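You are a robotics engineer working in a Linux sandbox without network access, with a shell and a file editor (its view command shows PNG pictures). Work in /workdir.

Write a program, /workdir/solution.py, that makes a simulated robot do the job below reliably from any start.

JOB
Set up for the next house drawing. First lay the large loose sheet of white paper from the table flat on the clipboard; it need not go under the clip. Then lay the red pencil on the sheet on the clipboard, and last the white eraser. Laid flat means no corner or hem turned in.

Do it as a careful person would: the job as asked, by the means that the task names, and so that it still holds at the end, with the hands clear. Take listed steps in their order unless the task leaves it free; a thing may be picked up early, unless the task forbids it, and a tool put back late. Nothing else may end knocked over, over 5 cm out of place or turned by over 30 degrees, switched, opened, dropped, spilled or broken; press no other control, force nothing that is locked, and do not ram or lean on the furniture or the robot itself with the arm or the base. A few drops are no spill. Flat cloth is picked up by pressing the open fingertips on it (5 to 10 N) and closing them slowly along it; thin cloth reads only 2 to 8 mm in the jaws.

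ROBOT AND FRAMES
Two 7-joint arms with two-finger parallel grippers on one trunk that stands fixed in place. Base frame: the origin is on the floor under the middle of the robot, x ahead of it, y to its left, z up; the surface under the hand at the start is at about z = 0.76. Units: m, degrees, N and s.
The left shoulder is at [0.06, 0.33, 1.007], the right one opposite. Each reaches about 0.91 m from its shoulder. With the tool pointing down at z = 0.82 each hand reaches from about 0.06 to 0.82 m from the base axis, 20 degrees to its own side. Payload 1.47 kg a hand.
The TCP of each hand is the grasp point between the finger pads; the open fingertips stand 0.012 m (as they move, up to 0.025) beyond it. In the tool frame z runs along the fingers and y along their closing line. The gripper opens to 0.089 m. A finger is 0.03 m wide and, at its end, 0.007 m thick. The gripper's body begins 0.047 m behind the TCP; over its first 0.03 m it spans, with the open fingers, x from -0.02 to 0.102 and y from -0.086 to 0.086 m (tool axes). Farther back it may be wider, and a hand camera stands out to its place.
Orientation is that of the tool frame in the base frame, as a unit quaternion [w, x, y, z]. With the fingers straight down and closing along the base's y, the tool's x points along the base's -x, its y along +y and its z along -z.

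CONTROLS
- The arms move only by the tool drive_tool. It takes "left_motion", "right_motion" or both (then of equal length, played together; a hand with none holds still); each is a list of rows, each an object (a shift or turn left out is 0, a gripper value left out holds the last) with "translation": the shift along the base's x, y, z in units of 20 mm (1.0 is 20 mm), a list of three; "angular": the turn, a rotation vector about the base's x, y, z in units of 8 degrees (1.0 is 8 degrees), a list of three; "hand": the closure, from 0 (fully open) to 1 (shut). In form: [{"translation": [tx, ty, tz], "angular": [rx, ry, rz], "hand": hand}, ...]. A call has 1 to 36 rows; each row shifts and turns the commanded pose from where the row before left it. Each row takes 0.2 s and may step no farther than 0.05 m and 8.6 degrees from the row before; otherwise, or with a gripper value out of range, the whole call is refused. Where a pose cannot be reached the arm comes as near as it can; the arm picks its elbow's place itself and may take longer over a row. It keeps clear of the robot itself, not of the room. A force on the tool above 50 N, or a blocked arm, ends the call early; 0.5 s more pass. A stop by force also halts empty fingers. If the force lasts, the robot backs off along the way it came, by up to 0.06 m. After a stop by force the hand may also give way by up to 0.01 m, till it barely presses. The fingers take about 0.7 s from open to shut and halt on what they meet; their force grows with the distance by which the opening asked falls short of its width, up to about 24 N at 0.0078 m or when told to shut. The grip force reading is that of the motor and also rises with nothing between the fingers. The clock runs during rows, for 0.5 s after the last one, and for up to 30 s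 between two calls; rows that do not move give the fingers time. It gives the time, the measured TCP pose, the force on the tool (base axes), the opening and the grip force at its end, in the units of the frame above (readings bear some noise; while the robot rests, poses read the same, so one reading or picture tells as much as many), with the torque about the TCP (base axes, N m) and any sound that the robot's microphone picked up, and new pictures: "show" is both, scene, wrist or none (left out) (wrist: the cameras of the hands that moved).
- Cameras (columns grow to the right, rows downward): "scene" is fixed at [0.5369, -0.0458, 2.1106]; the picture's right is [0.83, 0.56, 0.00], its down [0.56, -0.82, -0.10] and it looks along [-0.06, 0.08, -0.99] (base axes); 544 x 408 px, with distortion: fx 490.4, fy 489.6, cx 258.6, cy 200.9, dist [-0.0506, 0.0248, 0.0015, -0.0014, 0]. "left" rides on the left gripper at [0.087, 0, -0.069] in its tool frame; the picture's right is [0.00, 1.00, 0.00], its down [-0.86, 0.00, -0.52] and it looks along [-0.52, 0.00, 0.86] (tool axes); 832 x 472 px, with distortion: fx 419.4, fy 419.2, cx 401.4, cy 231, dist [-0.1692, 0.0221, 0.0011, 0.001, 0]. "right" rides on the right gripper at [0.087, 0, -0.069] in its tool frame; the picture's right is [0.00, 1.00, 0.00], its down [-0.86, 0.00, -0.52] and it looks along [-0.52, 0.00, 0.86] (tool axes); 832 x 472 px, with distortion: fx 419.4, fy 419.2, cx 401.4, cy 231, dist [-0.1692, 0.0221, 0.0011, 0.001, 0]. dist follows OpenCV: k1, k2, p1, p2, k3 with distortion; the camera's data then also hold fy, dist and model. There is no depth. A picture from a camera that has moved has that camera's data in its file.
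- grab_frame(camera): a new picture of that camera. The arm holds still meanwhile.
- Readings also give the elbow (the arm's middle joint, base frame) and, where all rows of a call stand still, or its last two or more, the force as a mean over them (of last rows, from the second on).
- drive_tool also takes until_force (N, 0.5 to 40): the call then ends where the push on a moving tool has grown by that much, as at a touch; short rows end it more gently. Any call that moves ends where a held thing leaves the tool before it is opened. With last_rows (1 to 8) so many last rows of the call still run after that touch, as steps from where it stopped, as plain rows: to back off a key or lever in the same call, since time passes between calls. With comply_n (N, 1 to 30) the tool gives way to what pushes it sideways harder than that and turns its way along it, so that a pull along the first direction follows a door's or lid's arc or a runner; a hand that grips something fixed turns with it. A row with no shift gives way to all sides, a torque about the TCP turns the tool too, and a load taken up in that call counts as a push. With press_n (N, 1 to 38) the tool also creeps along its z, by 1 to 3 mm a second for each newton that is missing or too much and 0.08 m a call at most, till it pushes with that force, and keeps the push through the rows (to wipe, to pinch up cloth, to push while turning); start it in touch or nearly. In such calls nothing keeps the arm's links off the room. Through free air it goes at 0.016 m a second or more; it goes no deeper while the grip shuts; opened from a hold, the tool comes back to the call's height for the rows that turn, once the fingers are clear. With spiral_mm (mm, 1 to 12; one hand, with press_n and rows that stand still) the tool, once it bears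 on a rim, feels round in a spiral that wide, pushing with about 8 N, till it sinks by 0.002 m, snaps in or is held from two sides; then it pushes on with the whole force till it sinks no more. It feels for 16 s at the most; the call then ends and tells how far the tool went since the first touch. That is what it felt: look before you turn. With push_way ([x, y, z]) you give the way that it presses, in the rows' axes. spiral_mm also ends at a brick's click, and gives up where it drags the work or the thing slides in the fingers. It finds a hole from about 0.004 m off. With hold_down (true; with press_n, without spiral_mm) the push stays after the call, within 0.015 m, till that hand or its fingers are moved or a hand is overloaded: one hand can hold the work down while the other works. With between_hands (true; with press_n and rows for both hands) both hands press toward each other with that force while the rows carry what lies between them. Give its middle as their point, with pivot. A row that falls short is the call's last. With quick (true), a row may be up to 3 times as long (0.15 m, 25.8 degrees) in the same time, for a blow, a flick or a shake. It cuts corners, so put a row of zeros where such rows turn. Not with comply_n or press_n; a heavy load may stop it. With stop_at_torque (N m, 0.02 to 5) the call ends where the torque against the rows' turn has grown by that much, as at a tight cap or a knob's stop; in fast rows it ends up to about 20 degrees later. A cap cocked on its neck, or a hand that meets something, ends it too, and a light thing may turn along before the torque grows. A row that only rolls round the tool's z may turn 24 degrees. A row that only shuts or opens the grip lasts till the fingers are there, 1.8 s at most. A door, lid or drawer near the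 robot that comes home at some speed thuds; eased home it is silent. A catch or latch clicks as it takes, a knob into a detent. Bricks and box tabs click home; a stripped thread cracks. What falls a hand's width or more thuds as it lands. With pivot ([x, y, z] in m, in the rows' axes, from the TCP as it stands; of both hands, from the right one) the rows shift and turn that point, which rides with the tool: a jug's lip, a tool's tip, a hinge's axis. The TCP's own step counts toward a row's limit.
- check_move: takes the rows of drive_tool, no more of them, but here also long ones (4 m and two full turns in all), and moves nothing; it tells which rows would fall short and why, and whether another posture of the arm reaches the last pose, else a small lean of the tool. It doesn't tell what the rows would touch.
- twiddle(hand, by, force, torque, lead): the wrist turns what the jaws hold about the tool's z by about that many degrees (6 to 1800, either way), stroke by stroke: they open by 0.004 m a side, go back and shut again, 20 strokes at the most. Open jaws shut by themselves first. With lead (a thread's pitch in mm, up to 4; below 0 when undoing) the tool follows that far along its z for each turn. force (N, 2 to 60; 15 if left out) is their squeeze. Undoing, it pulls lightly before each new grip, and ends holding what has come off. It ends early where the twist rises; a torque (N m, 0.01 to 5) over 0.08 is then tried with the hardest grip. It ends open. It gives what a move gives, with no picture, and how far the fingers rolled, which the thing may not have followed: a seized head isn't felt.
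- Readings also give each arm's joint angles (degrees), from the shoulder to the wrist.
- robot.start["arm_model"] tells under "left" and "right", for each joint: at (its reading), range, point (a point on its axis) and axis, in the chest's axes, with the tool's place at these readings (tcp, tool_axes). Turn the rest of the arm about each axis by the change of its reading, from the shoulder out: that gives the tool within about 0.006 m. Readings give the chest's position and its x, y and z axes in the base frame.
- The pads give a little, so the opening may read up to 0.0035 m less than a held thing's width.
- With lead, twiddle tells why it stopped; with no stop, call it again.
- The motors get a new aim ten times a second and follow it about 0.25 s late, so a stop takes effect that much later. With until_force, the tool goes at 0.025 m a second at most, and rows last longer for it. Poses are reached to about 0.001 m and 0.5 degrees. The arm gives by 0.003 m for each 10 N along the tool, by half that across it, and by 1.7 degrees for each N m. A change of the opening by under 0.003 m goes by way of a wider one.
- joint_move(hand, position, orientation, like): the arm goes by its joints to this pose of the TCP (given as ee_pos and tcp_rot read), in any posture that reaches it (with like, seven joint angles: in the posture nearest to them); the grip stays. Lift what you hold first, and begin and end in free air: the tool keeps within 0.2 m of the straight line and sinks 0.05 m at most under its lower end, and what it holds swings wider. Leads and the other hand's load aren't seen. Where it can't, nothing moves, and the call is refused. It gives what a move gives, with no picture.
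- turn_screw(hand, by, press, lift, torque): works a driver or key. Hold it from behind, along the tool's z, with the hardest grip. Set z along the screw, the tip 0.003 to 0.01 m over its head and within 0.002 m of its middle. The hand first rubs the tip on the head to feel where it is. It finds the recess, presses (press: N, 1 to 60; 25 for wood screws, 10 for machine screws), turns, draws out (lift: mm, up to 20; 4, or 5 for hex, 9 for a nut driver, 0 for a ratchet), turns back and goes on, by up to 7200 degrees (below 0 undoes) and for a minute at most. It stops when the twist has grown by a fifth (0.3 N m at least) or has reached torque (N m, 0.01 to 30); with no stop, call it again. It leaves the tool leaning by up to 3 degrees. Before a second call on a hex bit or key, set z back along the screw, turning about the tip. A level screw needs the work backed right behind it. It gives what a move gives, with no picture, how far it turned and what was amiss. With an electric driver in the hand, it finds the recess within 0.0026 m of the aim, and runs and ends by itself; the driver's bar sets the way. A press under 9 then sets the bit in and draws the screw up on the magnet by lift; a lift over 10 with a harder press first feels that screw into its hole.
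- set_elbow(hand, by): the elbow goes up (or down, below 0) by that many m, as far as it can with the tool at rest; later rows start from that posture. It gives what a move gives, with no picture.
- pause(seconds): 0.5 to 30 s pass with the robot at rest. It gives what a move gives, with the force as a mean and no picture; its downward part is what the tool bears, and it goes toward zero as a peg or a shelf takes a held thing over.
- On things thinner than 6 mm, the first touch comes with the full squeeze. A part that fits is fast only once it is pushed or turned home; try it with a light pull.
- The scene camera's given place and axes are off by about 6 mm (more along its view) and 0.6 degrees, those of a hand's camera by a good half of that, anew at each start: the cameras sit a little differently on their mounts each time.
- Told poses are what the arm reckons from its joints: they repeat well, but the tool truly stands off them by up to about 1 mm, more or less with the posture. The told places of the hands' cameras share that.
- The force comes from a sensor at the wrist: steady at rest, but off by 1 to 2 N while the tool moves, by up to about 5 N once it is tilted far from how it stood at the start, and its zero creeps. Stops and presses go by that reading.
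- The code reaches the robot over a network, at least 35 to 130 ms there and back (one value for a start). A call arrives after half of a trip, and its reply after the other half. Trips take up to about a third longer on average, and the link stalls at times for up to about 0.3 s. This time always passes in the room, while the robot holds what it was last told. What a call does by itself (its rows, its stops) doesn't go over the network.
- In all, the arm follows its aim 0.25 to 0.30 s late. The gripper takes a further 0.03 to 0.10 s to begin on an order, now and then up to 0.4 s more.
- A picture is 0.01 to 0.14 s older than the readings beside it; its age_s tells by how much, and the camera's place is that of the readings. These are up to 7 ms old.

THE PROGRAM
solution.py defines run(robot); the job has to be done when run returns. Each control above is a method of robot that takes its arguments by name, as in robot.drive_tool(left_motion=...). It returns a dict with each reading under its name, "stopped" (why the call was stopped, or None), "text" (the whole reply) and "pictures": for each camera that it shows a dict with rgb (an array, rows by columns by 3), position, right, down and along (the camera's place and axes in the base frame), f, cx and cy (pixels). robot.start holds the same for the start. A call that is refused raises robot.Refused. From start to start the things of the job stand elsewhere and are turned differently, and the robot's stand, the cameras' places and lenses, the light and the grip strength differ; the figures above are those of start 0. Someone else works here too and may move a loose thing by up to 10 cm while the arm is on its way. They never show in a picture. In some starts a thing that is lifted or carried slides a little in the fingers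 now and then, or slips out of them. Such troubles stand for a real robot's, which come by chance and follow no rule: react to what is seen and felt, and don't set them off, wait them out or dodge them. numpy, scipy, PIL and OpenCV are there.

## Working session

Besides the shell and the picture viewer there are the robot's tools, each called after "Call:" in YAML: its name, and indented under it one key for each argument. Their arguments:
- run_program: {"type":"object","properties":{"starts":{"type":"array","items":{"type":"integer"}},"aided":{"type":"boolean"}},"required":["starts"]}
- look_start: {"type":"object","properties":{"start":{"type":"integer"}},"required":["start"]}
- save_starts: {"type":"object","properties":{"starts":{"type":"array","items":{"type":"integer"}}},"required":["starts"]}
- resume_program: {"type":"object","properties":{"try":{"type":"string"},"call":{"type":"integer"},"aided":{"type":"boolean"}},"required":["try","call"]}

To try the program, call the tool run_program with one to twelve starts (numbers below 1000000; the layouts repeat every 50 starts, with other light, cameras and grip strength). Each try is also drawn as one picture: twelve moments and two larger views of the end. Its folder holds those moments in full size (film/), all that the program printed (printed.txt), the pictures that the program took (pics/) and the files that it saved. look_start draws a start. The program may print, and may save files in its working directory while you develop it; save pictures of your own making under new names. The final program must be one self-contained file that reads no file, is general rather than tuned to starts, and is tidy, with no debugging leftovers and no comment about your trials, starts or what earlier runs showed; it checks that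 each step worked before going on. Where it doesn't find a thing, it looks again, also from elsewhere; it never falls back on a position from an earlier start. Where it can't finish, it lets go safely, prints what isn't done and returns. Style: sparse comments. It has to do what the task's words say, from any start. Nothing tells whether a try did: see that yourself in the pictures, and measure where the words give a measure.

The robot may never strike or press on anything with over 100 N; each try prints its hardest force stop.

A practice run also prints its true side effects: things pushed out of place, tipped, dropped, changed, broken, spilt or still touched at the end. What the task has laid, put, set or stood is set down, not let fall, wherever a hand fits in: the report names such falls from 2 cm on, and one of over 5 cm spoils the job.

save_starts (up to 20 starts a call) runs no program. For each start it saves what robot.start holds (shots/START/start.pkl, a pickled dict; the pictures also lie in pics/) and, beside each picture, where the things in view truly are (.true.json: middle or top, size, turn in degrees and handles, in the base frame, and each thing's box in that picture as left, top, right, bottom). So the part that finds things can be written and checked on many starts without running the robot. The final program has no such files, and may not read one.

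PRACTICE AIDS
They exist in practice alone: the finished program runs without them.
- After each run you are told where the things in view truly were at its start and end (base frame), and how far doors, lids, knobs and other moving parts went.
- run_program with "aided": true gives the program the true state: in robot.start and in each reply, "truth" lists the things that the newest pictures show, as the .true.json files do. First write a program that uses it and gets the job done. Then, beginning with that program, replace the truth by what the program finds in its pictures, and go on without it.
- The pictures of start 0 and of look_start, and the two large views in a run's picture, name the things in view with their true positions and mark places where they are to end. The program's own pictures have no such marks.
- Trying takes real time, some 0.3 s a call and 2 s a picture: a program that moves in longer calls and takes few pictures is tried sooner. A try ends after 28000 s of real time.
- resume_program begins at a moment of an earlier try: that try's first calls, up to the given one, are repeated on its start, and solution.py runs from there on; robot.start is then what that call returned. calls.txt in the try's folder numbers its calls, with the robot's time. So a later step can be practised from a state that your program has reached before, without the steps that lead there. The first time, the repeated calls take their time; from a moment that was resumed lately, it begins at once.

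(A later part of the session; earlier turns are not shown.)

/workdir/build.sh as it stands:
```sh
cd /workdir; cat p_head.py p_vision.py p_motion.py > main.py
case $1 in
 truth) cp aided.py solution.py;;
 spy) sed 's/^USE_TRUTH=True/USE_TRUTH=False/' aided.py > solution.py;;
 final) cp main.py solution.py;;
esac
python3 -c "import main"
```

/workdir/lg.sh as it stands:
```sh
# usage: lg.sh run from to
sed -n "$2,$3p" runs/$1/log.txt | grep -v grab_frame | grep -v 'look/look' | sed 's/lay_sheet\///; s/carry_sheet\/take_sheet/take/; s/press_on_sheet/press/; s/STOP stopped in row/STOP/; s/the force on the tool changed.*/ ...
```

View /workdir/runs/034_start34/film.png

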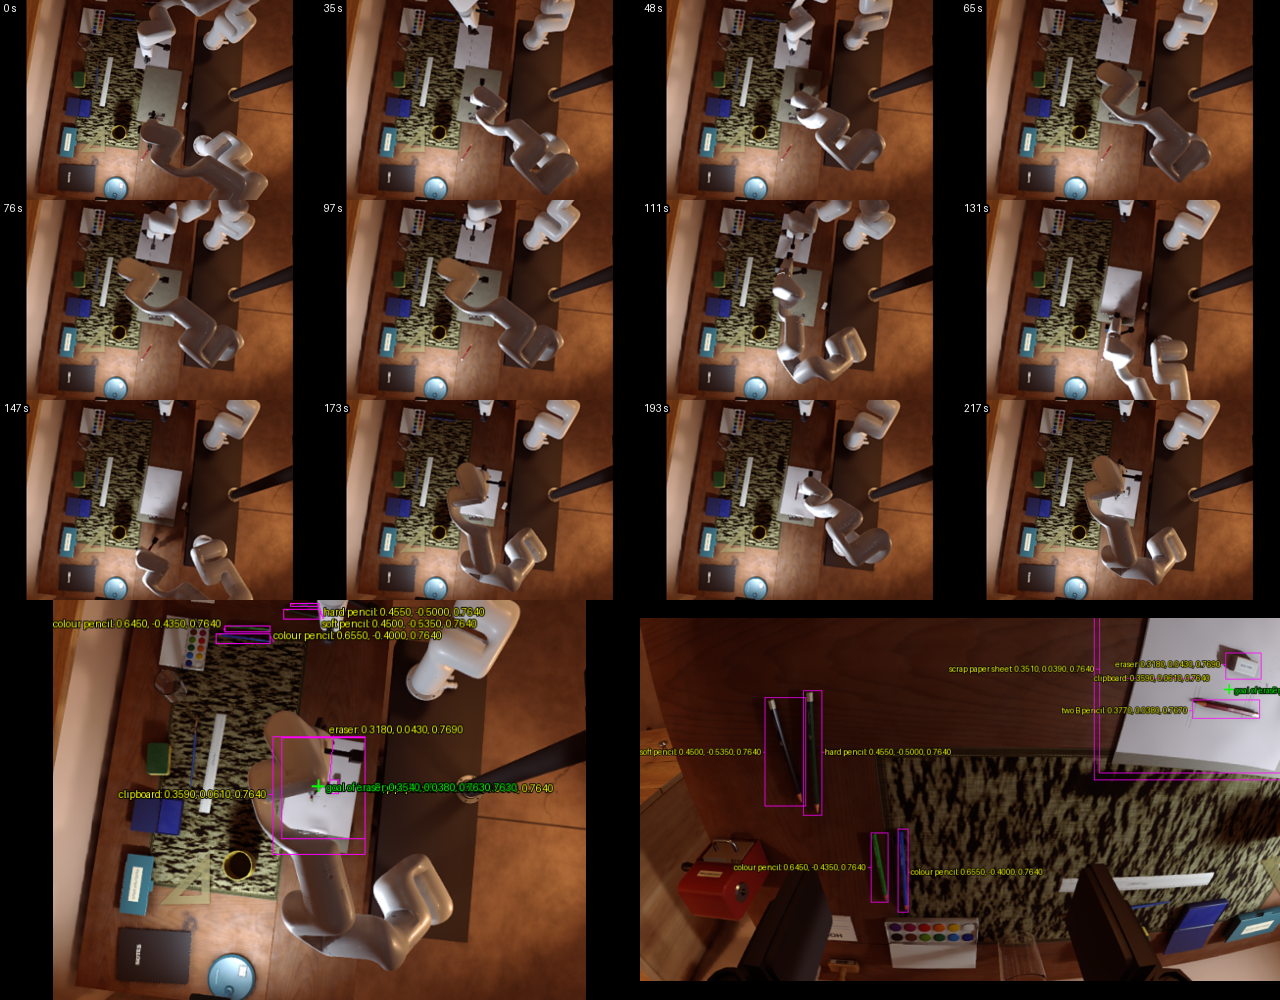

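```bash
cd /workdir && cat > last.py <<'E'
import sys,glob,cv2,numpy as np
ims=[]
for d in sorted(glob.glob(f'runs/{sys.argv[1]}_*')):
    f=sorted(glob.glob(d+'/pics/*_left.png'))[-1]
    im=cv2.imread(f)[20:440,170:660].copy()
    cv2.putText(im,d[9:],(5,20),0,0.7,(0,255,255),2); ims.append(im)
while len(ims)%3: ims.append(np.zeros_like(ims[0]))
cv2.imwrite('v/last.png',np.vstack([np.hstack(ims[i:i+3]) for i in range(0,len(ims),3)]))
E
python3 last.py 034
```

```text
(no output)
```

View /workdir/v/last.png

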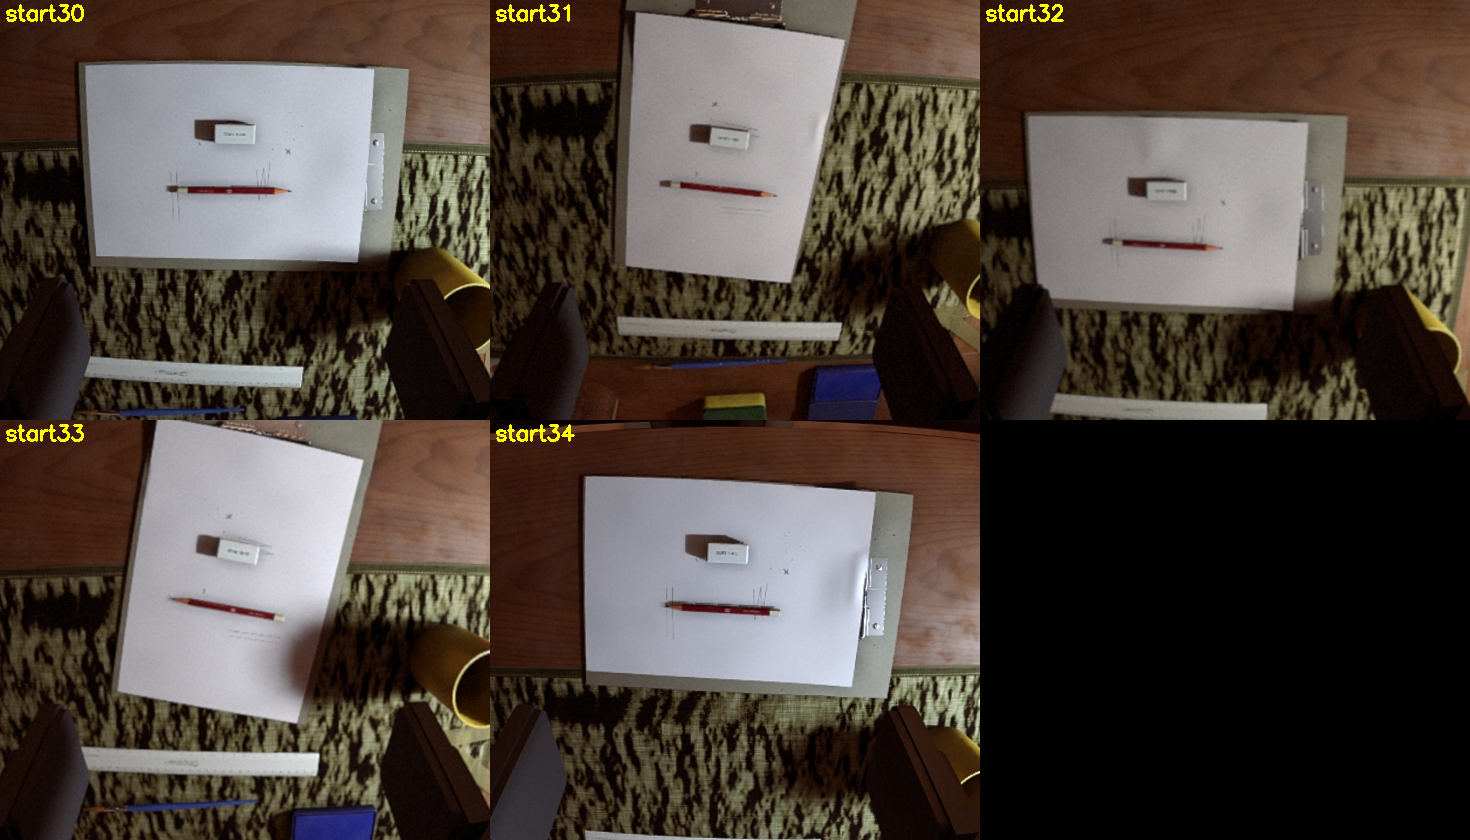

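Call:
run_program:
  starts: [35,36,37,38,39]

```text
start 35: the program ran to its end; ended at 236 s after 142 calls; force stops 0; side effects: none; picture: runs/035_start35/film.png
truly, at the start (base frame, m): scrap paper sheet middle [0.43, -0.29, 0.76], its own corners [[0.323, -0.438, 0.76], [0.533, -0.44, 0.76], [0.536, -0.143, 0.76], [0.326, -0.141, 0.76]], 100% lying open; clipboard top [0.484, 0.036, 0.763], turned 86.0 degrees; two B pencil middle [0.261, 0.469, 0.764], turned -153.0 degrees; eraser middle [0.242, -0.04, 0.766], turned 33.0 degrees; pencil pot middle [0.542, 0.257, 0.81], turned -90.0 degrees; wire clip middle [0.47, -0.101, 0.766], turned to -0.8 degrees (shut -1.0, open 75.0); clipboard middle [0.479, 0.013, 0.764], turned 86.0 degrees; lamp head middle [0.55, 0.564, 1.061], turned to 0.0 degrees (shut -25.0, open 20.0); long ruler middle [0.673, -0.04, 0.761], turned 88.0 degrees; broad set square middle [0.708, 0.319, 0.761], turned -82.0 degrees; lamp switch middle [0.518, 0.557, 0.793], turned to 10.0 degrees (shut -10.0, open 10.0); art brush middle [0.735, -0.07, 0.765], turned -87.0 degrees; drawing lamp middle [0.55, 0.585, 0.922], turned -90.0 degrees; ink pad middle [0.777, 0.14, 0.767], turned -90.0 degrees
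truly, at the end (base frame, m): scrap paper sheet middle [0.474, 0.036, 0.765], its own corners [[0.356, -0.102, 0.771], [0.565, -0.121, 0.768], [0.592, 0.175, 0.764], [0.383, 0.193, 0.767]], 100% lying open; clipboard top [0.484, 0.036, 0.763], turned 86.0 degrees; two B pencil middle [0.501, 0.033, 0.767], turned -96.0 degrees; eraser middle [0.441, 0.041, 0.769], turned 84.0 degrees; clipboard middle [0.479, 0.013, 0.764], turned 86.0 degrees; hard pencil middle [0.435, -0.55, 0.764], turned -8.0 degrees; soft pencil middle [0.43, -0.585, 0.764], turned 3.0 degrees; wire clip middle [0.47, -0.101, 0.765], turned to -0.8 degrees (shut -1.0, open 75.0); pencil pot middle [0.55, 0.261, 0.81], turned -94.0 degrees; colour pencil middle [0.635, -0.45, 0.764], turned -2.0 degrees; colour pencil middle [0.625, -0.485, 0.764], turned 1.0 degrees; long ruler middle [0.673, -0.04, 0.761], turned 88.0 degrees
truly, parts that move: wire clip turns from -1 (shut) to 75 (open) degrees: -0.8 at the start, -0.8 to -0.8 on the way, -0.8 at the end; lamp head turns from -25 (shut) to 20 (open) degrees: 0 at the start, 0 to 0 on the way, 0 at the end; lamp switch turns from -10 (shut) to 10 (open) degrees: 10 at the start, 10 to 10 on the way, 10 at the end; ink pad lid turns from 0 (shut) to 172 (open) degrees: 172 at the start, 172 to 172 on the way, 172 at the end; shavings drawer slides from 0 (shut) to 50 (open) mm: 0 at the start, 0 to 0 on the way, 0 at the end

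start 36: the program ran to its end; ended at 210 s after 119 calls; force stops 0; side effects: none; picture: runs/035_start36/film.png
truly, at the start (base frame, m): scrap paper sheet middle [0.43, -0.24, 0.76], its own corners [[0.323, -0.387, 0.76], [0.533, -0.39, 0.76], [0.537, -0.093, 0.76], [0.327, -0.09, 0.76]], 100% lying open; clipboard top [0.468, 0.074, 0.763], turned -179.0 degrees; two B pencil middle [0.287, 0.324, 0.764], turned 98.0 degrees; eraser middle [0.323, 0.448, 0.766], turned -130.0 degrees; lamp head middle [0.55, 0.614, 1.061], turned to 0.0 degrees (shut -25.0, open 20.0); clipboard middle [0.491, 0.071, 0.764], turned -179.0 degrees; wire clip middle [0.606, 0.072, 0.765], turned to -0.8 degrees (shut -1.0, open 75.0); pencil pot middle [0.657, 0.358, 0.81], turned -90.0 degrees; lamp switch middle [0.518, 0.607, 0.793], turned to 10.0 degrees (shut -10.0, open 10.0); drawing lamp middle [0.55, 0.635, 0.922], turned -90.0 degrees; long ruler middle [0.788, 0.061, 0.761], turned 88.0 degrees; broad set square middle [0.823, 0.42, 0.761], turned -82.0 degrees
truly, at the end (base frame, m): scrap paper sheet middle [0.469, 0.071, 0.764], its own corners [[0.32, 0.175, 0.763], [0.321, -0.035, 0.763], [0.618, -0.033, 0.768], [0.617, 0.177, 0.769]], 100% lying open; clipboard top [0.468, 0.074, 0.763], turned -179.0 degrees; two B pencil middle [0.504, 0.067, 0.767], turned 90.0 degrees; eraser middle [0.442, 0.068, 0.769], turned -89.0 degrees; clipboard middle [0.491, 0.071, 0.764], turned -179.0 degrees; hard pencil middle [0.55, -0.449, 0.764], turned -8.0 degrees; soft pencil middle [0.545, -0.484, 0.764], turned 3.0 degrees
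truly, parts that move: lamp head turns from -25 (shut) to 20 (open) degrees: 0 at the start, 0 to 0 on the way, 0 at the end; wire clip turns from -1 (shut) to 75 (open) degrees: -0.8 at the start, -0.8 to -0.8 on the way, -0.8 at the end; lamp switch turns from -10 (shut) to 10 (open) degrees: 10 at the start, 10 to 10 on the way, 10 at the end; shavings drawer slides from 0 (shut) to 50 (open) mm: 0 at the start, 0 to 0 on the way, 0 at the end

start 37: the program ran to its end; ended at 235 s after 144 calls; force stops 0; side effects: none; picture: runs/035_start37/film.png
truly, at the start (base frame, m): scrap paper sheet middle [0.43, -0.24, 0.76], its own corners [[0.323, -0.387, 0.76], [0.533, -0.39, 0.76], [0.537, -0.093, 0.76], [0.327, -0.09, 0.76]], 100% lying open; clipboard top [0.484, 0.062, 0.763], turned -90.0 degrees; two B pencil middle [0.287, 0.44, 0.764], turned 50.0 degrees; eraser middle [0.34, 0.014, 0.766], turned -60.0 degrees; wire clip middle [0.489, 0.2, 0.765], turned to -0.8 degrees (shut -1.0, open 75.0); pencil pot middle [0.615, 0.307, 0.81], turned -90.0 degrees; clipboard middle [0.488, 0.085, 0.764], turned -90.0 degrees; lamp head middle [0.55, 0.614, 1.061], turned to 0.0 degrees (shut -25.0, open 20.0); broad set square middle [0.781, 0.369, 0.761], turned -82.0 degrees; long ruler middle [0.746, 0.01, 0.761], turned 88.0 degrees; lamp switch middle [0.518, 0.607, 0.793], turned to 10.0 degrees (shut -10.0, open 10.0); ink pad middle [0.85, 0.19, 0.767], turned -90.0 degrees; drawing lamp middle [0.55, 0.635, 0.922], turned -90.0 degrees; colour pencil middle [0.708, -0.4, 0.764], turned -2.0 degrees; hard pencil middle [0.508, -0.5, 0.764], turned -8.0 degrees; art brush middle [0.808, -0.02, 0.765], turned -87.0 degrees
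truly, at the end (base frame, m): scrap paper sheet middle [0.488, 0.061, 0.764], its own corners [[0.381, -0.085, 0.763], [0.591, -0.089, 0.763], [0.596, 0.208, 0.768], [0.386, 0.211, 0.769]], 100% lying open; clipboard top [0.484, 0.062, 0.763], turned -90.0 degrees; two B pencil middle [0.52, 0.062, 0.767], turned 90.0 degrees; eraser middle [0.459, 0.058, 0.769], turned -92.0 degrees; clipboard middle [0.488, 0.085, 0.764], turned -90.0 degrees; hard pencil middle [0.508, -0.5, 0.764], turned -8.0 degrees; pencil pot middle [0.615, 0.307, 0.81], turned -90.0 degrees; colour pencil middle [0.708, -0.4, 0.764], turned -2.0 degrees; soft pencil middle [0.503, -0.535, 0.764], turned 3.0 degrees; colour pencil middle [0.698, -0.435, 0.764], turned 1.0 degrees
truly, parts that move: wire clip turns from -1 (shut) to 75 (open) degrees: -0.8 at the start, -0.8 to -0.8 on the way, -0.8 at the end; lamp head turns from -25 (shut) to 20 (open) degrees: 0 at the start, 0 to 0 on the way, 0 at the end; lamp switch turns from -10 (shut) to 10 (open) degrees: 10 at the start, 10 to 10 on the way, 10 at the end; ink pad lid turns from 0 (shut) to 172 (open) degrees: 172 at the start, 172 to 172 on the way, 172 at the end; shavings drawer slides from 0 (shut) to 50 (open) mm: 0 at the start, 0 to 0 on the way, 0 at the end

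start 38: the program ran to its end; ended at 157 s after 90 calls; force stops 0; side effects: none; picture: runs/035_start38/film.png
truly, at the start (base frame, m): scrap paper sheet middle [0.43, -0.24, 0.76], its own corners [[0.323, -0.387, 0.76], [0.533, -0.39, 0.76], [0.537, -0.093, 0.76], [0.327, -0.09, 0.76]], 100% lying open; clipboard top [0.526, 0.109, 0.763], turned -90.0 degrees; two B pencil middle [0.28, 0.505, 0.764], turned -117.0 degrees; eraser middle [0.382, 0.232, 0.766], turned -70.0 degrees; lamp head middle [0.55, 0.614, 1.061], turned to 0.0 degrees (shut -25.0, open 20.0); pencil pot middle [0.657, 0.354, 0.81], turned -90.0 degrees; lamp switch middle [0.518, 0.607, 0.793], turned to 10.0 degrees (shut -10.0, open 10.0); wire clip middle [0.531, 0.247, 0.765], turned to -0.8 degrees (shut -1.0, open 75.0); drawing lamp middle [0.55, 0.635, 0.922], turned -90.0 degrees; clipboard middle [0.53, 0.132, 0.764], turned -90.0 degrees; broad set square middle [0.823, 0.416, 0.761], turned -82.0 degrees
truly, at the end (base frame, m): scrap paper sheet middle [0.529, 0.112, 0.764], its own corners [[0.422, -0.034, 0.763], [0.631, -0.038, 0.763], [0.637, 0.259, 0.768], [0.427, 0.263, 0.77]], 100% lying open; clipboard top [0.526, 0.109, 0.763], turned -90.0 degrees; two B pencil middle [0.558, 0.111, 0.767], turned -92.0 degrees; eraser middle [0.497, 0.113, 0.769], turned -91.0 degrees; clipboard middle [0.53, 0.132, 0.764], turned -90.0 degrees; hard pencil middle [0.55, -0.453, 0.764], turned -8.0 degrees; soft pencil middle [0.545, -0.488, 0.764], turned 3.0 degrees; pencil pot middle [0.657, 0.354, 0.81], turned -90.0 degrees
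truly, parts that move: lamp head turns from -25 (shut) to 20 (open) degrees: 0 at the start, 0 to 0 on the way, 0 at the end; lamp switch turns from -10 (shut) to 10 (open) degrees: 10 at the start, 10 to 10 on the way, 10 at the end; wire clip turns from -1 (shut) to 75 (open) degrees: -0.8 at the start, -0.8 to -0.8 on the way, -0.8 at the end; shavings drawer slides from 0 (shut) to 50 (open) mm: 0 at the start, 0 to 0 on the way, 0 at the end; ink pad lid turns from 0 (shut) to 172 (open) degrees: 172 at the start, 172 to 172 on the way, 172 at the end

start 39: the program ran to its end; ended at 279 s after 170 calls; force stops 0; side effects: none; picture: runs/035_start39/film.png
truly, at the start (base frame, m): scrap paper sheet middle [0.43, -0.34, 0.76], its own corners [[0.323, -0.487, 0.76], [0.533, -0.49, 0.76], [0.537, -0.193, 0.76], [0.327, -0.19, 0.76]], 100% lying open; clipboard top [0.447, -0.077, 0.763], turned 2.0 degrees; two B pencil middle [0.497, 0.101, 0.764], turned 153.0 degrees; eraser middle [0.315, 0.259, 0.766], turned -145.0 degrees; pencil pot middle [0.622, 0.207, 0.81], turned -90.0 degrees; clipboard middle [0.424, -0.074, 0.764], turned 2.0 degrees; wire clip middle [0.309, -0.077, 0.765], turned to -0.8 degrees (shut -1.0, open 75.0); lamp head middle [0.55, 0.514, 1.061], turned to 0.0 degrees (shut -25.0, open 20.0); lamp switch middle [0.518, 0.507, 0.793], turned to 10.0 degrees (shut -10.0, open 10.0); broad set square middle [0.788, 0.269, 0.761], turned -82.0 degrees
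truly, at the end (base frame, m): scrap paper sheet middle [0.446, -0.073, 0.764], its own corners [[0.295, 0.028, 0.768], [0.3, -0.181, 0.77], [0.597, -0.174, 0.763], [0.592, 0.036, 0.763]], 100% lying open; clipboard top [0.447, -0.077, 0.763], turned 2.0 degrees; two B pencil middle [0.476, -0.066, 0.767], turned -89.0 degrees; eraser middle [0.416, -0.068, 0.769], turned -88.0 degrees; hard pencil middle [0.515, -0.6, 0.764], turned -8.0 degrees; clipboard middle [0.424, -0.074, 0.764], turned 2.0 degrees; soft pencil middle [0.51, -0.635, 0.764], turned 3.0 degrees; wire clip middle [0.309, -0.077, 0.765], turned to -0.8 degrees (shut -1.0, open 75.0); pencil pot middle [0.622, 0.207, 0.81], turned -90.0 degrees; colour pencil middle [0.705, -0.535, 0.764], turned 1.0 degrees; colour pencil middle [0.715, -0.5, 0.764], turned -2.0 degrees
truly, parts that move: wire clip turns from -1 (shut) to 75 (open) degrees: -0.8 at the start, -0.8 to -0.8 on the way, -0.8 at the end; lamp head turns from -25 (shut) to 20 (open) degrees: 0 at the start, 0 to 0 on the way, 0 at the end; lamp switch turns from -10 (shut) to 10 (open) degrees: 10 at the start, 10 to 10 on the way, 10 at the end; shavings drawer slides from 0 (shut) to 50 (open) mm: 0 at the start, 0 to 0 on the way, 0 at the end; sharpener crank turns from 0 (shut) to 360 (open) degrees: 0 at the start, 0 to 0 on the way, 0 at the end; ink pad lid turns from 0 (shut) to 172 (open) degrees: 172 at the start, 172 to 172 on the way, 172 at the end; tin lid turns from 0 (shut) to 110 (open) degrees: -0 at the start, -0 to -0 on the way, -0 at the end
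```

```bash
cd /workdir; for d in runs/035_*; do echo "$d: $(cat $d/printed.txt)"; done; python3 last.py 035
```

```text
runs/035_start35: 
runs/035_start36: 
runs/035_start37: 
runs/035_start38: 
runs/035_start39: 
```

View /workdir/v/last.png

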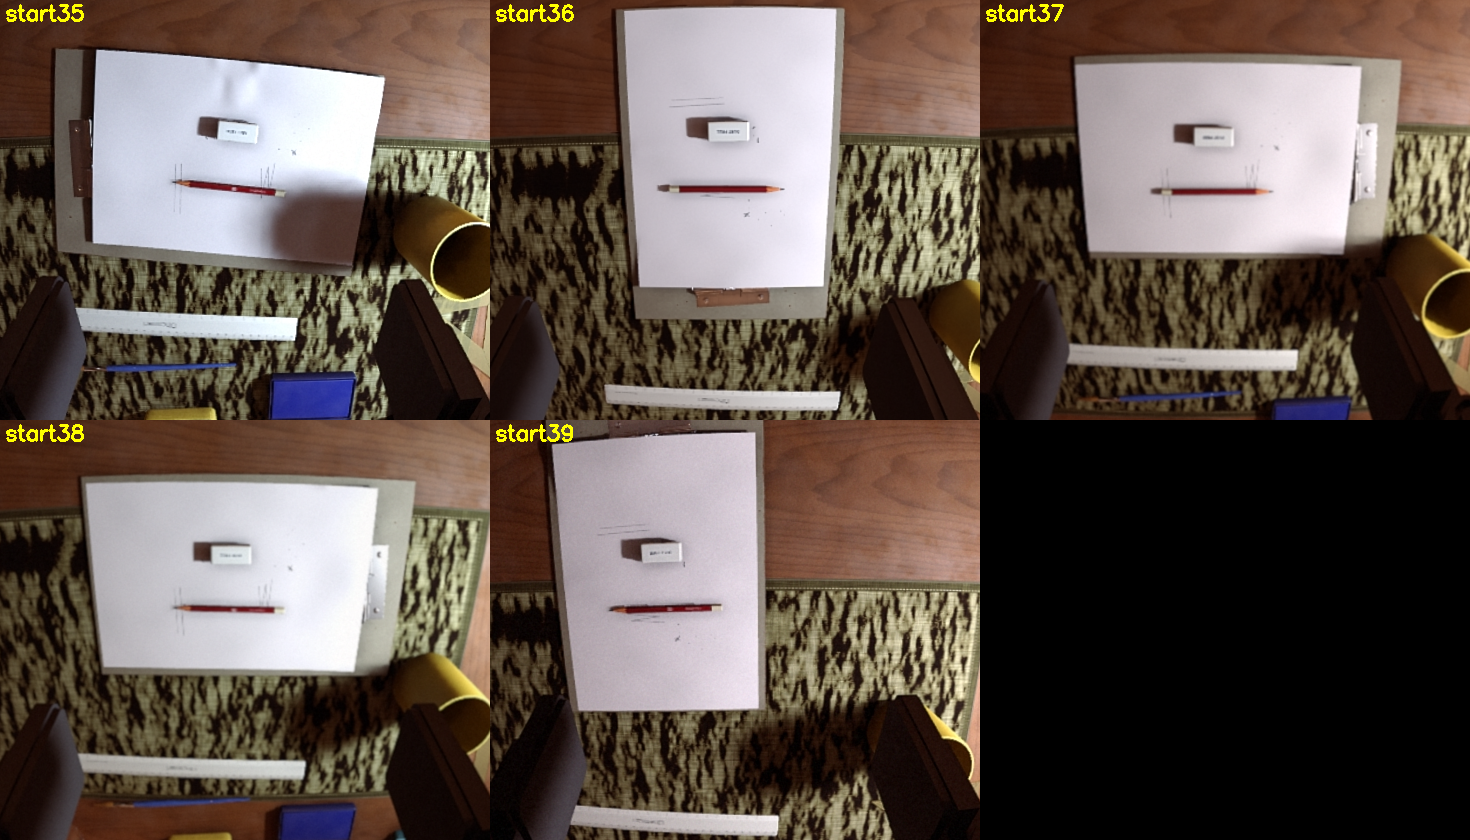

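View /workdir/runs/035_start35/film.png

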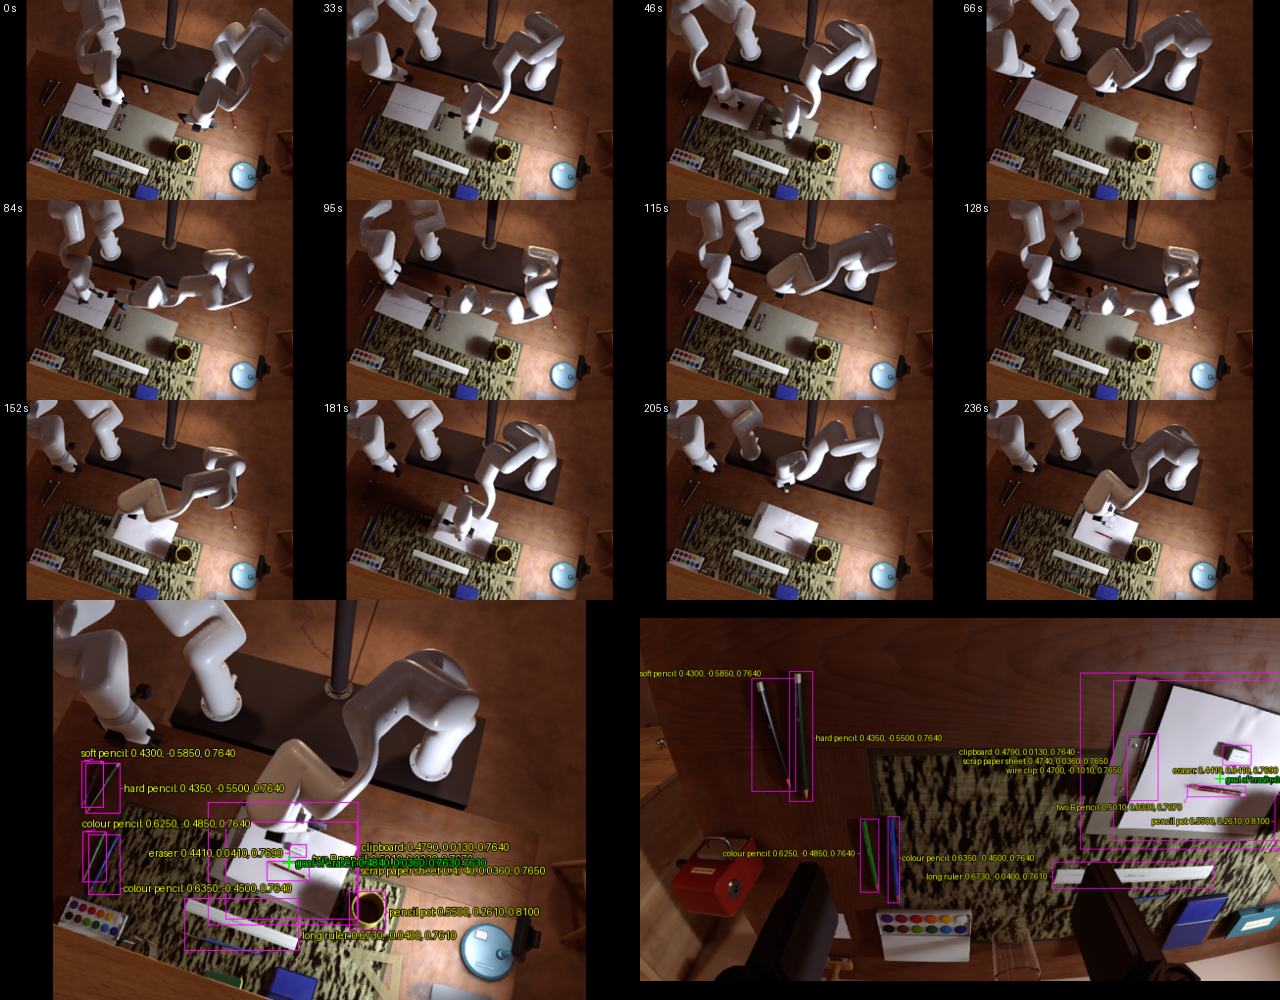

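```bash
cd /workdir && sh build.sh spy
```

```text
(no output)
```

Call:
run_program:
  starts: [35,39]
  aided: true

```text
start 35: the program ran to its end; ended at 239 s after 146 calls; force stops 0; side effects: none; picture: runs/036_start35/film.png
truly, at the start (base frame, m): scrap paper sheet middle [0.43, -0.29, 0.76], its own corners [[0.323, -0.438, 0.76], [0.533, -0.44, 0.76], [0.536, -0.143, 0.76], [0.326, -0.141, 0.76]], 100% lying open; clipboard top [0.484, 0.036, 0.763], turned 86.0 degrees; two B pencil middle [0.261, 0.469, 0.764], turned -153.0 degrees; eraser middle [0.242, -0.04, 0.766], turned 33.0 degrees; pencil pot middle [0.542, 0.257, 0.81], turned -90.0 degrees; wire clip middle [0.47, -0.101, 0.766], turned to -0.8 degrees (shut -1.0, open 75.0); clipboard middle [0.479, 0.013, 0.764], turned 86.0 degrees; lamp head middle [0.55, 0.564, 1.061], turned to 0.0 degrees (shut -25.0, open 20.0); long ruler middle [0.673, -0.04, 0.761], turned 88.0 degrees; broad set square middle [0.708, 0.319, 0.761], turned -82.0 degrees; lamp switch middle [0.518, 0.557, 0.793], turned to 10.0 degrees (shut -10.0, open 10.0); art brush middle [0.735, -0.07, 0.765], turned -87.0 degrees; drawing lamp middle [0.55, 0.585, 0.922], turned -90.0 degrees; ink pad middle [0.777, 0.14, 0.767], turned -90.0 degrees
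truly, at the end (base frame, m): scrap paper sheet middle [0.48, 0.033, 0.766], its own corners [[0.364, -0.106, 0.779], [0.572, -0.124, 0.766], [0.596, 0.172, 0.764], [0.388, 0.189, 0.777]], 100% lying open; clipboard top [0.484, 0.036, 0.763], turned 86.0 degrees; two B pencil middle [0.506, 0.03, 0.767], turned -95.0 degrees; eraser middle [0.447, 0.039, 0.769], turned 85.0 degrees; clipboard middle [0.479, 0.013, 0.764], turned 86.0 degrees; hard pencil middle [0.435, -0.55, 0.764], turned -8.0 degrees; wire clip middle [0.47, -0.101, 0.765], turned to -0.8 degrees (shut -1.0, open 75.0); soft pencil middle [0.43, -0.585, 0.764], turned 3.0 degrees; pencil pot middle [0.549, 0.261, 0.81], turned -94.0 degrees; colour pencil middle [0.635, -0.45, 0.764], turned -2.0 degrees; colour pencil middle [0.625, -0.485, 0.764], turned 1.0 degrees; long ruler middle [0.673, -0.04, 0.761], turned 88.0 degrees
truly, parts that move: wire clip turns from -1 (shut) to 75 (open) degrees: -0.8 at the start, -0.8 to -0.8 on the way, -0.8 at the end; lamp head turns from -25 (shut) to 20 (open) degrees: 0 at the start, 0 to 0 on the way, 0 at the end; lamp switch turns from -10 (shut) to 10 (open) degrees: 10 at the start, 10 to 10 on the way, 10 at the end; ink pad lid turns from 0 (shut) to 172 (open) degrees: 172 at the start, 172 to 172 on the way, 172 at the end; shavings drawer slides from 0 (shut) to 50 (open) mm: 0 at the start, 0 to 0 on the way, 0 at the end

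start 39: the program ran to its end; ended at 237 s after 150 calls; force stops 0; side effects: none; picture: runs/036_start39/film.png
truly, at the start (base frame, m): scrap paper sheet middle [0.43, -0.34, 0.76], its own corners [[0.323, -0.487, 0.76], [0.533, -0.49, 0.76], [0.537, -0.193, 0.76], [0.327, -0.19, 0.76]], 100% lying open; clipboard top [0.447, -0.077, 0.763], turned 2.0 degrees; two B pencil middle [0.497, 0.101, 0.764], turned 153.0 degrees; eraser middle [0.315, 0.259, 0.766], turned -145.0 degrees; pencil pot middle [0.622, 0.207, 0.81], turned -90.0 degrees; clipboard middle [0.424, -0.074, 0.764], turned 2.0 degrees; wire clip middle [0.309, -0.077, 0.765], turned to -0.8 degrees (shut -1.0, open 75.0); lamp head middle [0.55, 0.514, 1.061], turned to 0.0 degrees (shut -25.0, open 20.0); lamp switch middle [0.518, 0.507, 0.793], turned to 10.0 degrees (shut -10.0, open 10.0); broad set square middle [0.788, 0.269, 0.761], turned -82.0 degrees
truly, at the end (base frame, m): scrap paper sheet middle [0.446, -0.073, 0.764], its own corners [[0.295, 0.029, 0.768], [0.3, -0.181, 0.77], [0.597, -0.174, 0.763], [0.592, 0.036, 0.763]], 100% lying open; clipboard top [0.447, -0.077, 0.763], turned 2.0 degrees; two B pencil middle [0.474, -0.068, 0.767], turned 92.0 degrees; eraser middle [0.416, -0.069, 0.769], turned -89.0 degrees; hard pencil middle [0.515, -0.6, 0.764], turned -8.0 degrees; clipboard middle [0.424, -0.074, 0.764], turned 2.0 degrees; soft pencil middle [0.51, -0.635, 0.764], turned 3.0 degrees; wire clip middle [0.309, -0.077, 0.765], turned to -0.8 degrees (shut -1.0, open 75.0); pencil pot middle [0.622, 0.207, 0.81], turned -90.0 degrees; colour pencil middle [0.705, -0.535, 0.764], turned 1.0 degrees; colour pencil middle [0.715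, -0.5, 0.764], turned -2.0 degrees
truly, parts that move: wire clip turns from -1 (shut) to 75 (open) degrees: -0.8 at the start, -0.8 to -0.8 on the way, -0.8 at the end; lamp head turns from -25 (shut) to 20 (open) degrees: 0 at the start, 0 to 0 on the way, 0 at the end; lamp switch turns from -10 (shut) to 10 (open) degrees: 10 at the start, 10 to 10 on the way, 10 at the end; shavings drawer slides from 0 (shut) to 50 (open) mm: 0 at the start, 0 to 0 on the way, 0 at the end; sharpener crank turns from 0 (shut) to 360 (open) degrees: 0 at the start, 0 to 0 on the way, 0 at the end; ink pad lid turns from 0 (shut) to 172 (open) degrees: 172 at the start, 172 to 172 on the way, 172 at the end
```

```bash
cd /workdir && sh build.sh final; sh odd.sh 036; sh lg.sh 036_start35 38 135 150; python3 last.py 036
```

```text
== runs/036_start35 
  e0.0050; e0.0010; SLIP@45; e0.0000; e0.0010; e0.0040; e0.0000; e-0.0010; e-0.0020; NUDGE; JM98; pencil off 0.000 yaw 27 tilt 0 w 0.008; down0.7921; eraser off 0.000 yaw 33 tilt 0 w 0.02; down0.793 | min ez 1.05
== runs/036_start39 
  ERR:sheet [ 0.433 -0.348] 89.9 s0.98 err [ 3. -8.] 0.6; AT_FALSE; AT_FALSE; AT_FALSE; e0.0140; e0.0000; NUDGE; pencil off 0.000 yaw 154 tilt 0 w 0.008; down0.792; eraser off 0.000 yaw 35 tilt 0 w 0.02; MISS; refused; refused; eraser off 0.000 yaw 35 tilt 14 w 0.02; down0.7946 | min ez 0.96
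   ?  clipboard [0.476 0.014] 84.9 s0.90 err [-3.  1.] -1.1
33 59.6 locate/look/hover r p[0.4039, -0.34, 1.1079] F[0.3, -0.2, -0.2] g0.0888 ez1.27 j7 -155.0 J[83, -32, -61, 101]   
   ?  sheet [ 0.424 -0.332] 84.9 s0.98 err [ 2. -0.] 0.1
35 61.5 take/watch/hover l p[0.3655, 0.021, 1.1073] F[-0.2, 0.2, 0.3] g0.0888 ez1.30 j7 -142.3 J[72, 4, -35, 88]   
36 64.8 take/press/reach r p[0.379, -0.3288, 0.9102] F[0.1, 0.1, 0.2] g0.0888 ez1.27 j7 -63.0 J[44, -34, -42, 150]   
37 66.1 take/press/reach r p[0.3797, -0.3296, 0.8306] F[-0.1, 0.1, 0.3] g0.0888 ez1.29 j7 -64.0 J[49, -22, -52, 156]   
38 69.0 take/press/touch r p[0.3796, -0.3297, 0.7906] F[-0.1, 0.1, 0.2] g0.0888 ez1.30 j7 -68.6 J[54, -12, -58, 158]   
39 71.0 take/press/touch r p[0.3797, -0.3294, 0.7731] F[0.1, -0.1, 1.2] g0.0888 ez1.30 j7 -74.0 J[59, -6, -62, 159] STOP 7 (right: force
40 72.0 take/press r p[0.38, -0.3294, 0.773] F[-1.9, -0.2, 7.3] g0.0893 ez1.30 j7 -74.2 J[59, -6, -62, 159]   
   ?  sheet_is_at True
   ?  edge_offset 0.0050 slope 2.29
43 74.3 take/bow_sheet r p[0.3809, -0.3293, 0.7763] F[-0.9, -0.6, 7.3] g0.0803 ez1.30 j7 -73.3 J[59, -7, -62, 159]   
      >> sheet [0.421, -0.33, 0.765]  0.779 0.99
   ?  edge_offset 0.0010 slope 2.29
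45 75.7 take/bow_sheet r p[0.3807, -0.3295, 0.778] F[-0.1, 0.1, 1.8] g0.076 ez1.30 j7 -72.8 J[58, -8, -61, 159] STOP 3 (right: the held thing left the
   ?  edge_offset 0.0000 slope 2.29
47 77.3 take/bow_sheet r p[0.3812, -0.329, 0.7791] F[-0.8, -0.3, 3.9] g0.072 ez1.30 j7 -72.5 J[58, -8, -61, 158]   
   ?  edge_offset 0.0010 slope 2.29
49 79.3 take r p[0.3816, -0.3293, 0.7731] F[-0.9, 0.0, 3.1] g0.0893 ez1.30 j7 -75.1 J[60, -6, -62, 159]   
      >> sheet [0.421, -0.33, 0.761]  0.765 1.0
50 81.0 take r p[0.376, -0.3594, 0.959] F[-0.4, -0.4, 0.0] g0.0888 ez1.26 j7 -66.2 J[42, -40, -40, 144]   
51 82.3 locate/look/hover l p[0.458, 0.0144, 1.1095] F[-0.3, 0.0, 0.6] g0.0888 ez1.25 j7 -153.0 J[56, 25, -36, 62]   
   ?  clipboard [0.475 0.014] 84.9 s0.90 err [-4.  1.] -1.1
53 86.7 locate/look/hover r p[0.4055, -0.3312, 1.107] F[0.3, -0.1, 0.1] g0.0888 ez1.27 j7 -155.3 J[83, -30, -61, 101]   
   ?  sheet [ 0.424 -0.33 ] 85.2 s0.99 err [ 3. -0.] 0.1
55 88.8 take/watch/hover l p[0.3644, 0.0219, 1.1066] F[-0.2, 0.1, 0.2] g0.0888 ez1.30 j7 -141.9 J[70, 3, -32, 89]   
56 92.0 take/press/reach r p[0.3781, -0.3289, 0.9098] F[0.3, 0.5, 0.1] g0.0888 ez1.27 j7 -63.1 J[44, -35, -42, 150]   
57 93.1 take/press/reach r p[0.3784, -0.3283, 0.8293] F[-0.3, 0.1, -0.6] g0.0888 ez1.29 j7 -65.3 J[48, -22, -51, 156]   
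58 96.0 take/press/touch r p[0.3789, -0.3283, 0.7901] F[0.1, -0.5, 0.5] g0.0888 ez1.30 j7 -70.0 J[53, -12, -57, 158]   
59 98.0 take/press/touch r p[0.3792, -0.328, 0.7731] F[0.4, 0.2, 1.1] g0.0888 ez1.30 j7 -75.3 J[58, -6, -61, 159] STOP 7 (right: force
60 99.0 take/press r p[0.3794, -0.3279, 0.7731] F[-0.6, -0.1, 4.1] g0.0888 ez1.30 j7 -75.5 J[58, -6, -61, 159]   
   ?  sheet_is_at True
   ?  edge_offset 0.0040 slope 2.28
63 101.0 take/bow_sheet r p[0.3801, -0.3282, 0.7769] F[-0.4, 0.7, 6.9] g0.0784 ez1.30 j7 -73.9 J[57, -7, -60, 159]   
      >> sheet [0.419, -0.33, 0.765]  0.78 0.99
   ?  edge_offset 0.0000 slope 2.28
65 102.6 take/bow_sheet r p[0.3798, -0.3283, 0.778] F[0.3, 0.2, 3.8] g0.0755 ez1.30 j7 -73.3 J[56, -8, -59, 159]   
   ?  edge_offset -0.0010 slope 2.28
67 104.6 take/bow_sheet r p[0.38, -0.3283, 0.7793] F[-0.8, 0.1, 5.2] g0.0712 ez1.30 j7 -73.1 J[56, -8, -59, 159]   
   ?  edge_offset -0.0020 slope 2.28
69 108.8 take l p[0.395, -0.1439, 0.9198] F[-0.2, 0.0, 0.3] g0.0448 ez1.23 j7 -164.2 J[-23, 37, 77, 129]   
70 110.6 take/reach l p[0.3922, -0.1626, 0.8047] F[0.2, 0.1, 0.2] g0.0448 ez1.15 j7 -151.8 J[-10, 55, 59, 127]   
71 111.7 take/reach l p[0.3917, -0.1729, 0.8008] F[0.0, 0.0, 0.2] g0.0448 ez1.15 j7 -151.3 J[-7, 56, 58, 125]   
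72 113.4 take/reach l p[0.3896, -0.191, 0.8006] F[0.3, -0.1, 0.3] g0.0448 ez1.14 j7 -150.4 J[-4, 56, 57, 122]   
73 114.8 take r p[0.3787, -0.3282, 0.7741] F[0.1, -0.1, 0.2] g0.0888 ez1.30 j7 -74.5 J[57, -7, -60, 159]   
74 117.1 take l p[0.3914, -0.1763, 0.792] F[-0.4, -2.2, 0.1] g0.0016 ez1.14 j7 -151.4 J[-6, 57, 57, 124]   
75 118.7 take r p[0.3759, -0.3585, 0.9582] F[-0.2, -0.2, 0.0] g0.0888 ez1.26 j7 -67.2 J[41, -39, -39, 145]   
76 122.0 carry_sheet/park_right r p[0.3808, -0.3587, 1.0595] F[0.0, 0.1, 0.1] g0.0888 ez1.21 j7 -148.4 J[65, -53, -44, 127]   
77 123.3 carry_sheet l p[0.3913, -0.1748, 0.8265] F[0.0, 0.1, -0.2] g0.0016 ez1.16 j7 -148.6 J[-9, 53, 61, 125]   
      >> sheet [0.418, -0.319, 0.771]  0.822 0.97
78 127.4 carry_sheet l p[0.4402, 0.1493, 0.8269] F[0.1, 0.0, 0.3] g0.0016 ez1.09 j7 -159.4 J[-79, 71, 77, 142]   
      >> sheet [0.468, 0.006, 0.774]  0.823 0.97
79 129.0 carry_sheet l p[0.4462, 0.1907, 0.7951] F[0.0, 0.1, 0.3] g0.0016 ez1.06 j7 -163.6 J[-83, 76, 74, 139]   
      >> sheet [0.471, 0.037, 0.768]  0.789 1.0
      >> pencil pot [0.548, 0.261, 0.81] -95.0  
80 130.5 carry_sheet l p[0.4459, 0.1842, 0.8027] F[-0.1, 0.1, 0.0] g0.0203 ez1.07 j7 -162.4 J[-83, 75, 75, 139]   
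81 131.9 carry_sheet l p[0.4486, 0.2147, 0.8066] F[-0.1, -0.1, 0.0] g0.0203 ez1.05 j7 -163.2 J[-88, 79, 77, 137]   
82 133.5 carry_sheet/rise l p[0.4488, 0.2144, 0.9204] F[0.1, 0.1, 0.0] g0.0203 ez1.08 j7 -156.7 J[-92, 76, 94, 137]   
83 135.5 locate/look/hover l p[0.4577, 0.015, 1.1084] F[0.6, 0.0, -0.4] g0.0888 ez1.22 j7 -122.1 J[-8, 39, 75, 62]   
   ?  clipboard [0.475 0.014] 84.9 s0.90 err [-4.  1.] -1.1
   ?  sheet [0.468 0.037] 84.0 s0.85 err [-3.  2.] -0.5
86 139.9 nudge_sheet/press/reach l p[0.4667, 0.0358, 0.9093] F[-0.4, 0.4, -0.6] g0.0888 ez1.24 j7 -122.4 J[-33, 36, 80, 112]   
87 141.1 nudge_sheet/press/reach l p[0.468, 0.0366, 0.8298] F[0.0, 0.7, -0.1] g0.0888 ez1.22 j7 -118.2 J[-26, 41, 70, 116]   
88 144.0 nudge_sheet/press/touch l p[0.4684, 0.0369, 0.7904] F[0.0, 0.4, -0.2] g0.0888 ez1.20 j7 -115.9 J[-23, 44, 64, 117]   
89 145.8 nudge_sheet/press/touch l p[0.4684, 0.0362, 0.776] F[0.1, 0.3, 0.4] g0.0888 ez1.19 j7 -114.5 J[-22, 46, 63, 117] STOP 6 (left: force
90 146.8 nudge_sheet/press l p[0.4684, 0.0363, 0.7759] F[-0.5, 0.4, 5.5] g0.0888 ez1.19 j7 -114.5 J[-22, 46, 63, 117]   
91 148.1 nudge_sheet/glide l p[0.4773, 0.0346, 0.7762] F[-0.9, 0.3, 4.0] g0.0888 ez1.19 j7 -114.6 J[-21, 46, 62, 115]   
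      >> sheet [0.48, 0.033, 0.766]  0.779 1.0
92 149.7 nudge_sheet/rise l p[0.4778, 0.036, 0.9082] F[0.1, 0.2, 0.0] g0.0888 ez1.24 j7 -122.7 J[-31, 36, 78, 111]   
93 151.6 locate/look/hover l p[0.4576, 0.0138, 1.1077] F[0.3, 0.2, 0.0] g0.0888 ez1.23 j7 -122.7 J[-7, 39, 74, 62]   
   ?  clipboard [0.475 0.014] 84.9 s0.90 err [-4.  1.] -1.1
   ?  sheet [0.477 0.034] 85.1 s0.86 err [-3.  1.] -0.3
96 156.5 lies_on_sheet/locate/look/hover l p[0.2738, 0.2803, 1.1032] F[0.1, -0.2, 0.2] g0.0888 ez1.20 j7 -123.3 J[-92, 56, 136, 119]   
97 157.8 lies_on_sheet/locate/look/hover/unwind l p[0.3002, 0.1798, 1.1202] F[-0.3, 0.2, -0.1] g0.0888 ez1.25 j7 -121.3 J[-79, 40, 129, 109]   
98 lies_on_sheet/locate/look/hover/unwind joint_move {'hand': 'left', 'position': [0.3, 0.18, 1.12], 'orientation': [0, 0, 1, 0], 'like': [50, -20, -2
99 163.1 lies_on_sheet/locate/look/hover l p[0.2739, 0.2807, 1.1026] F[-0.2, 0.1, 0.1] g0.0888 ez1.27 j7 -153.5 J[46, -35, -26, 121]   
   ?  pencil [0.262 0.469] 26.9 s1.00 err [ 1. -0.] -0.1
101 aim/spy_cg/choose_grasp/can_reach every row is in reach
   ?  grasp pencil off 0.000 yaw 27 tilt 0 w 0.008
102 165.9 aim/reach l p[0.2621, 0.4684, 0.9004] F[0.2, 0.0, -0.4] g0.0888 ez1.18 j7 -150.3 J[17, -62, -46, 161]   
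```

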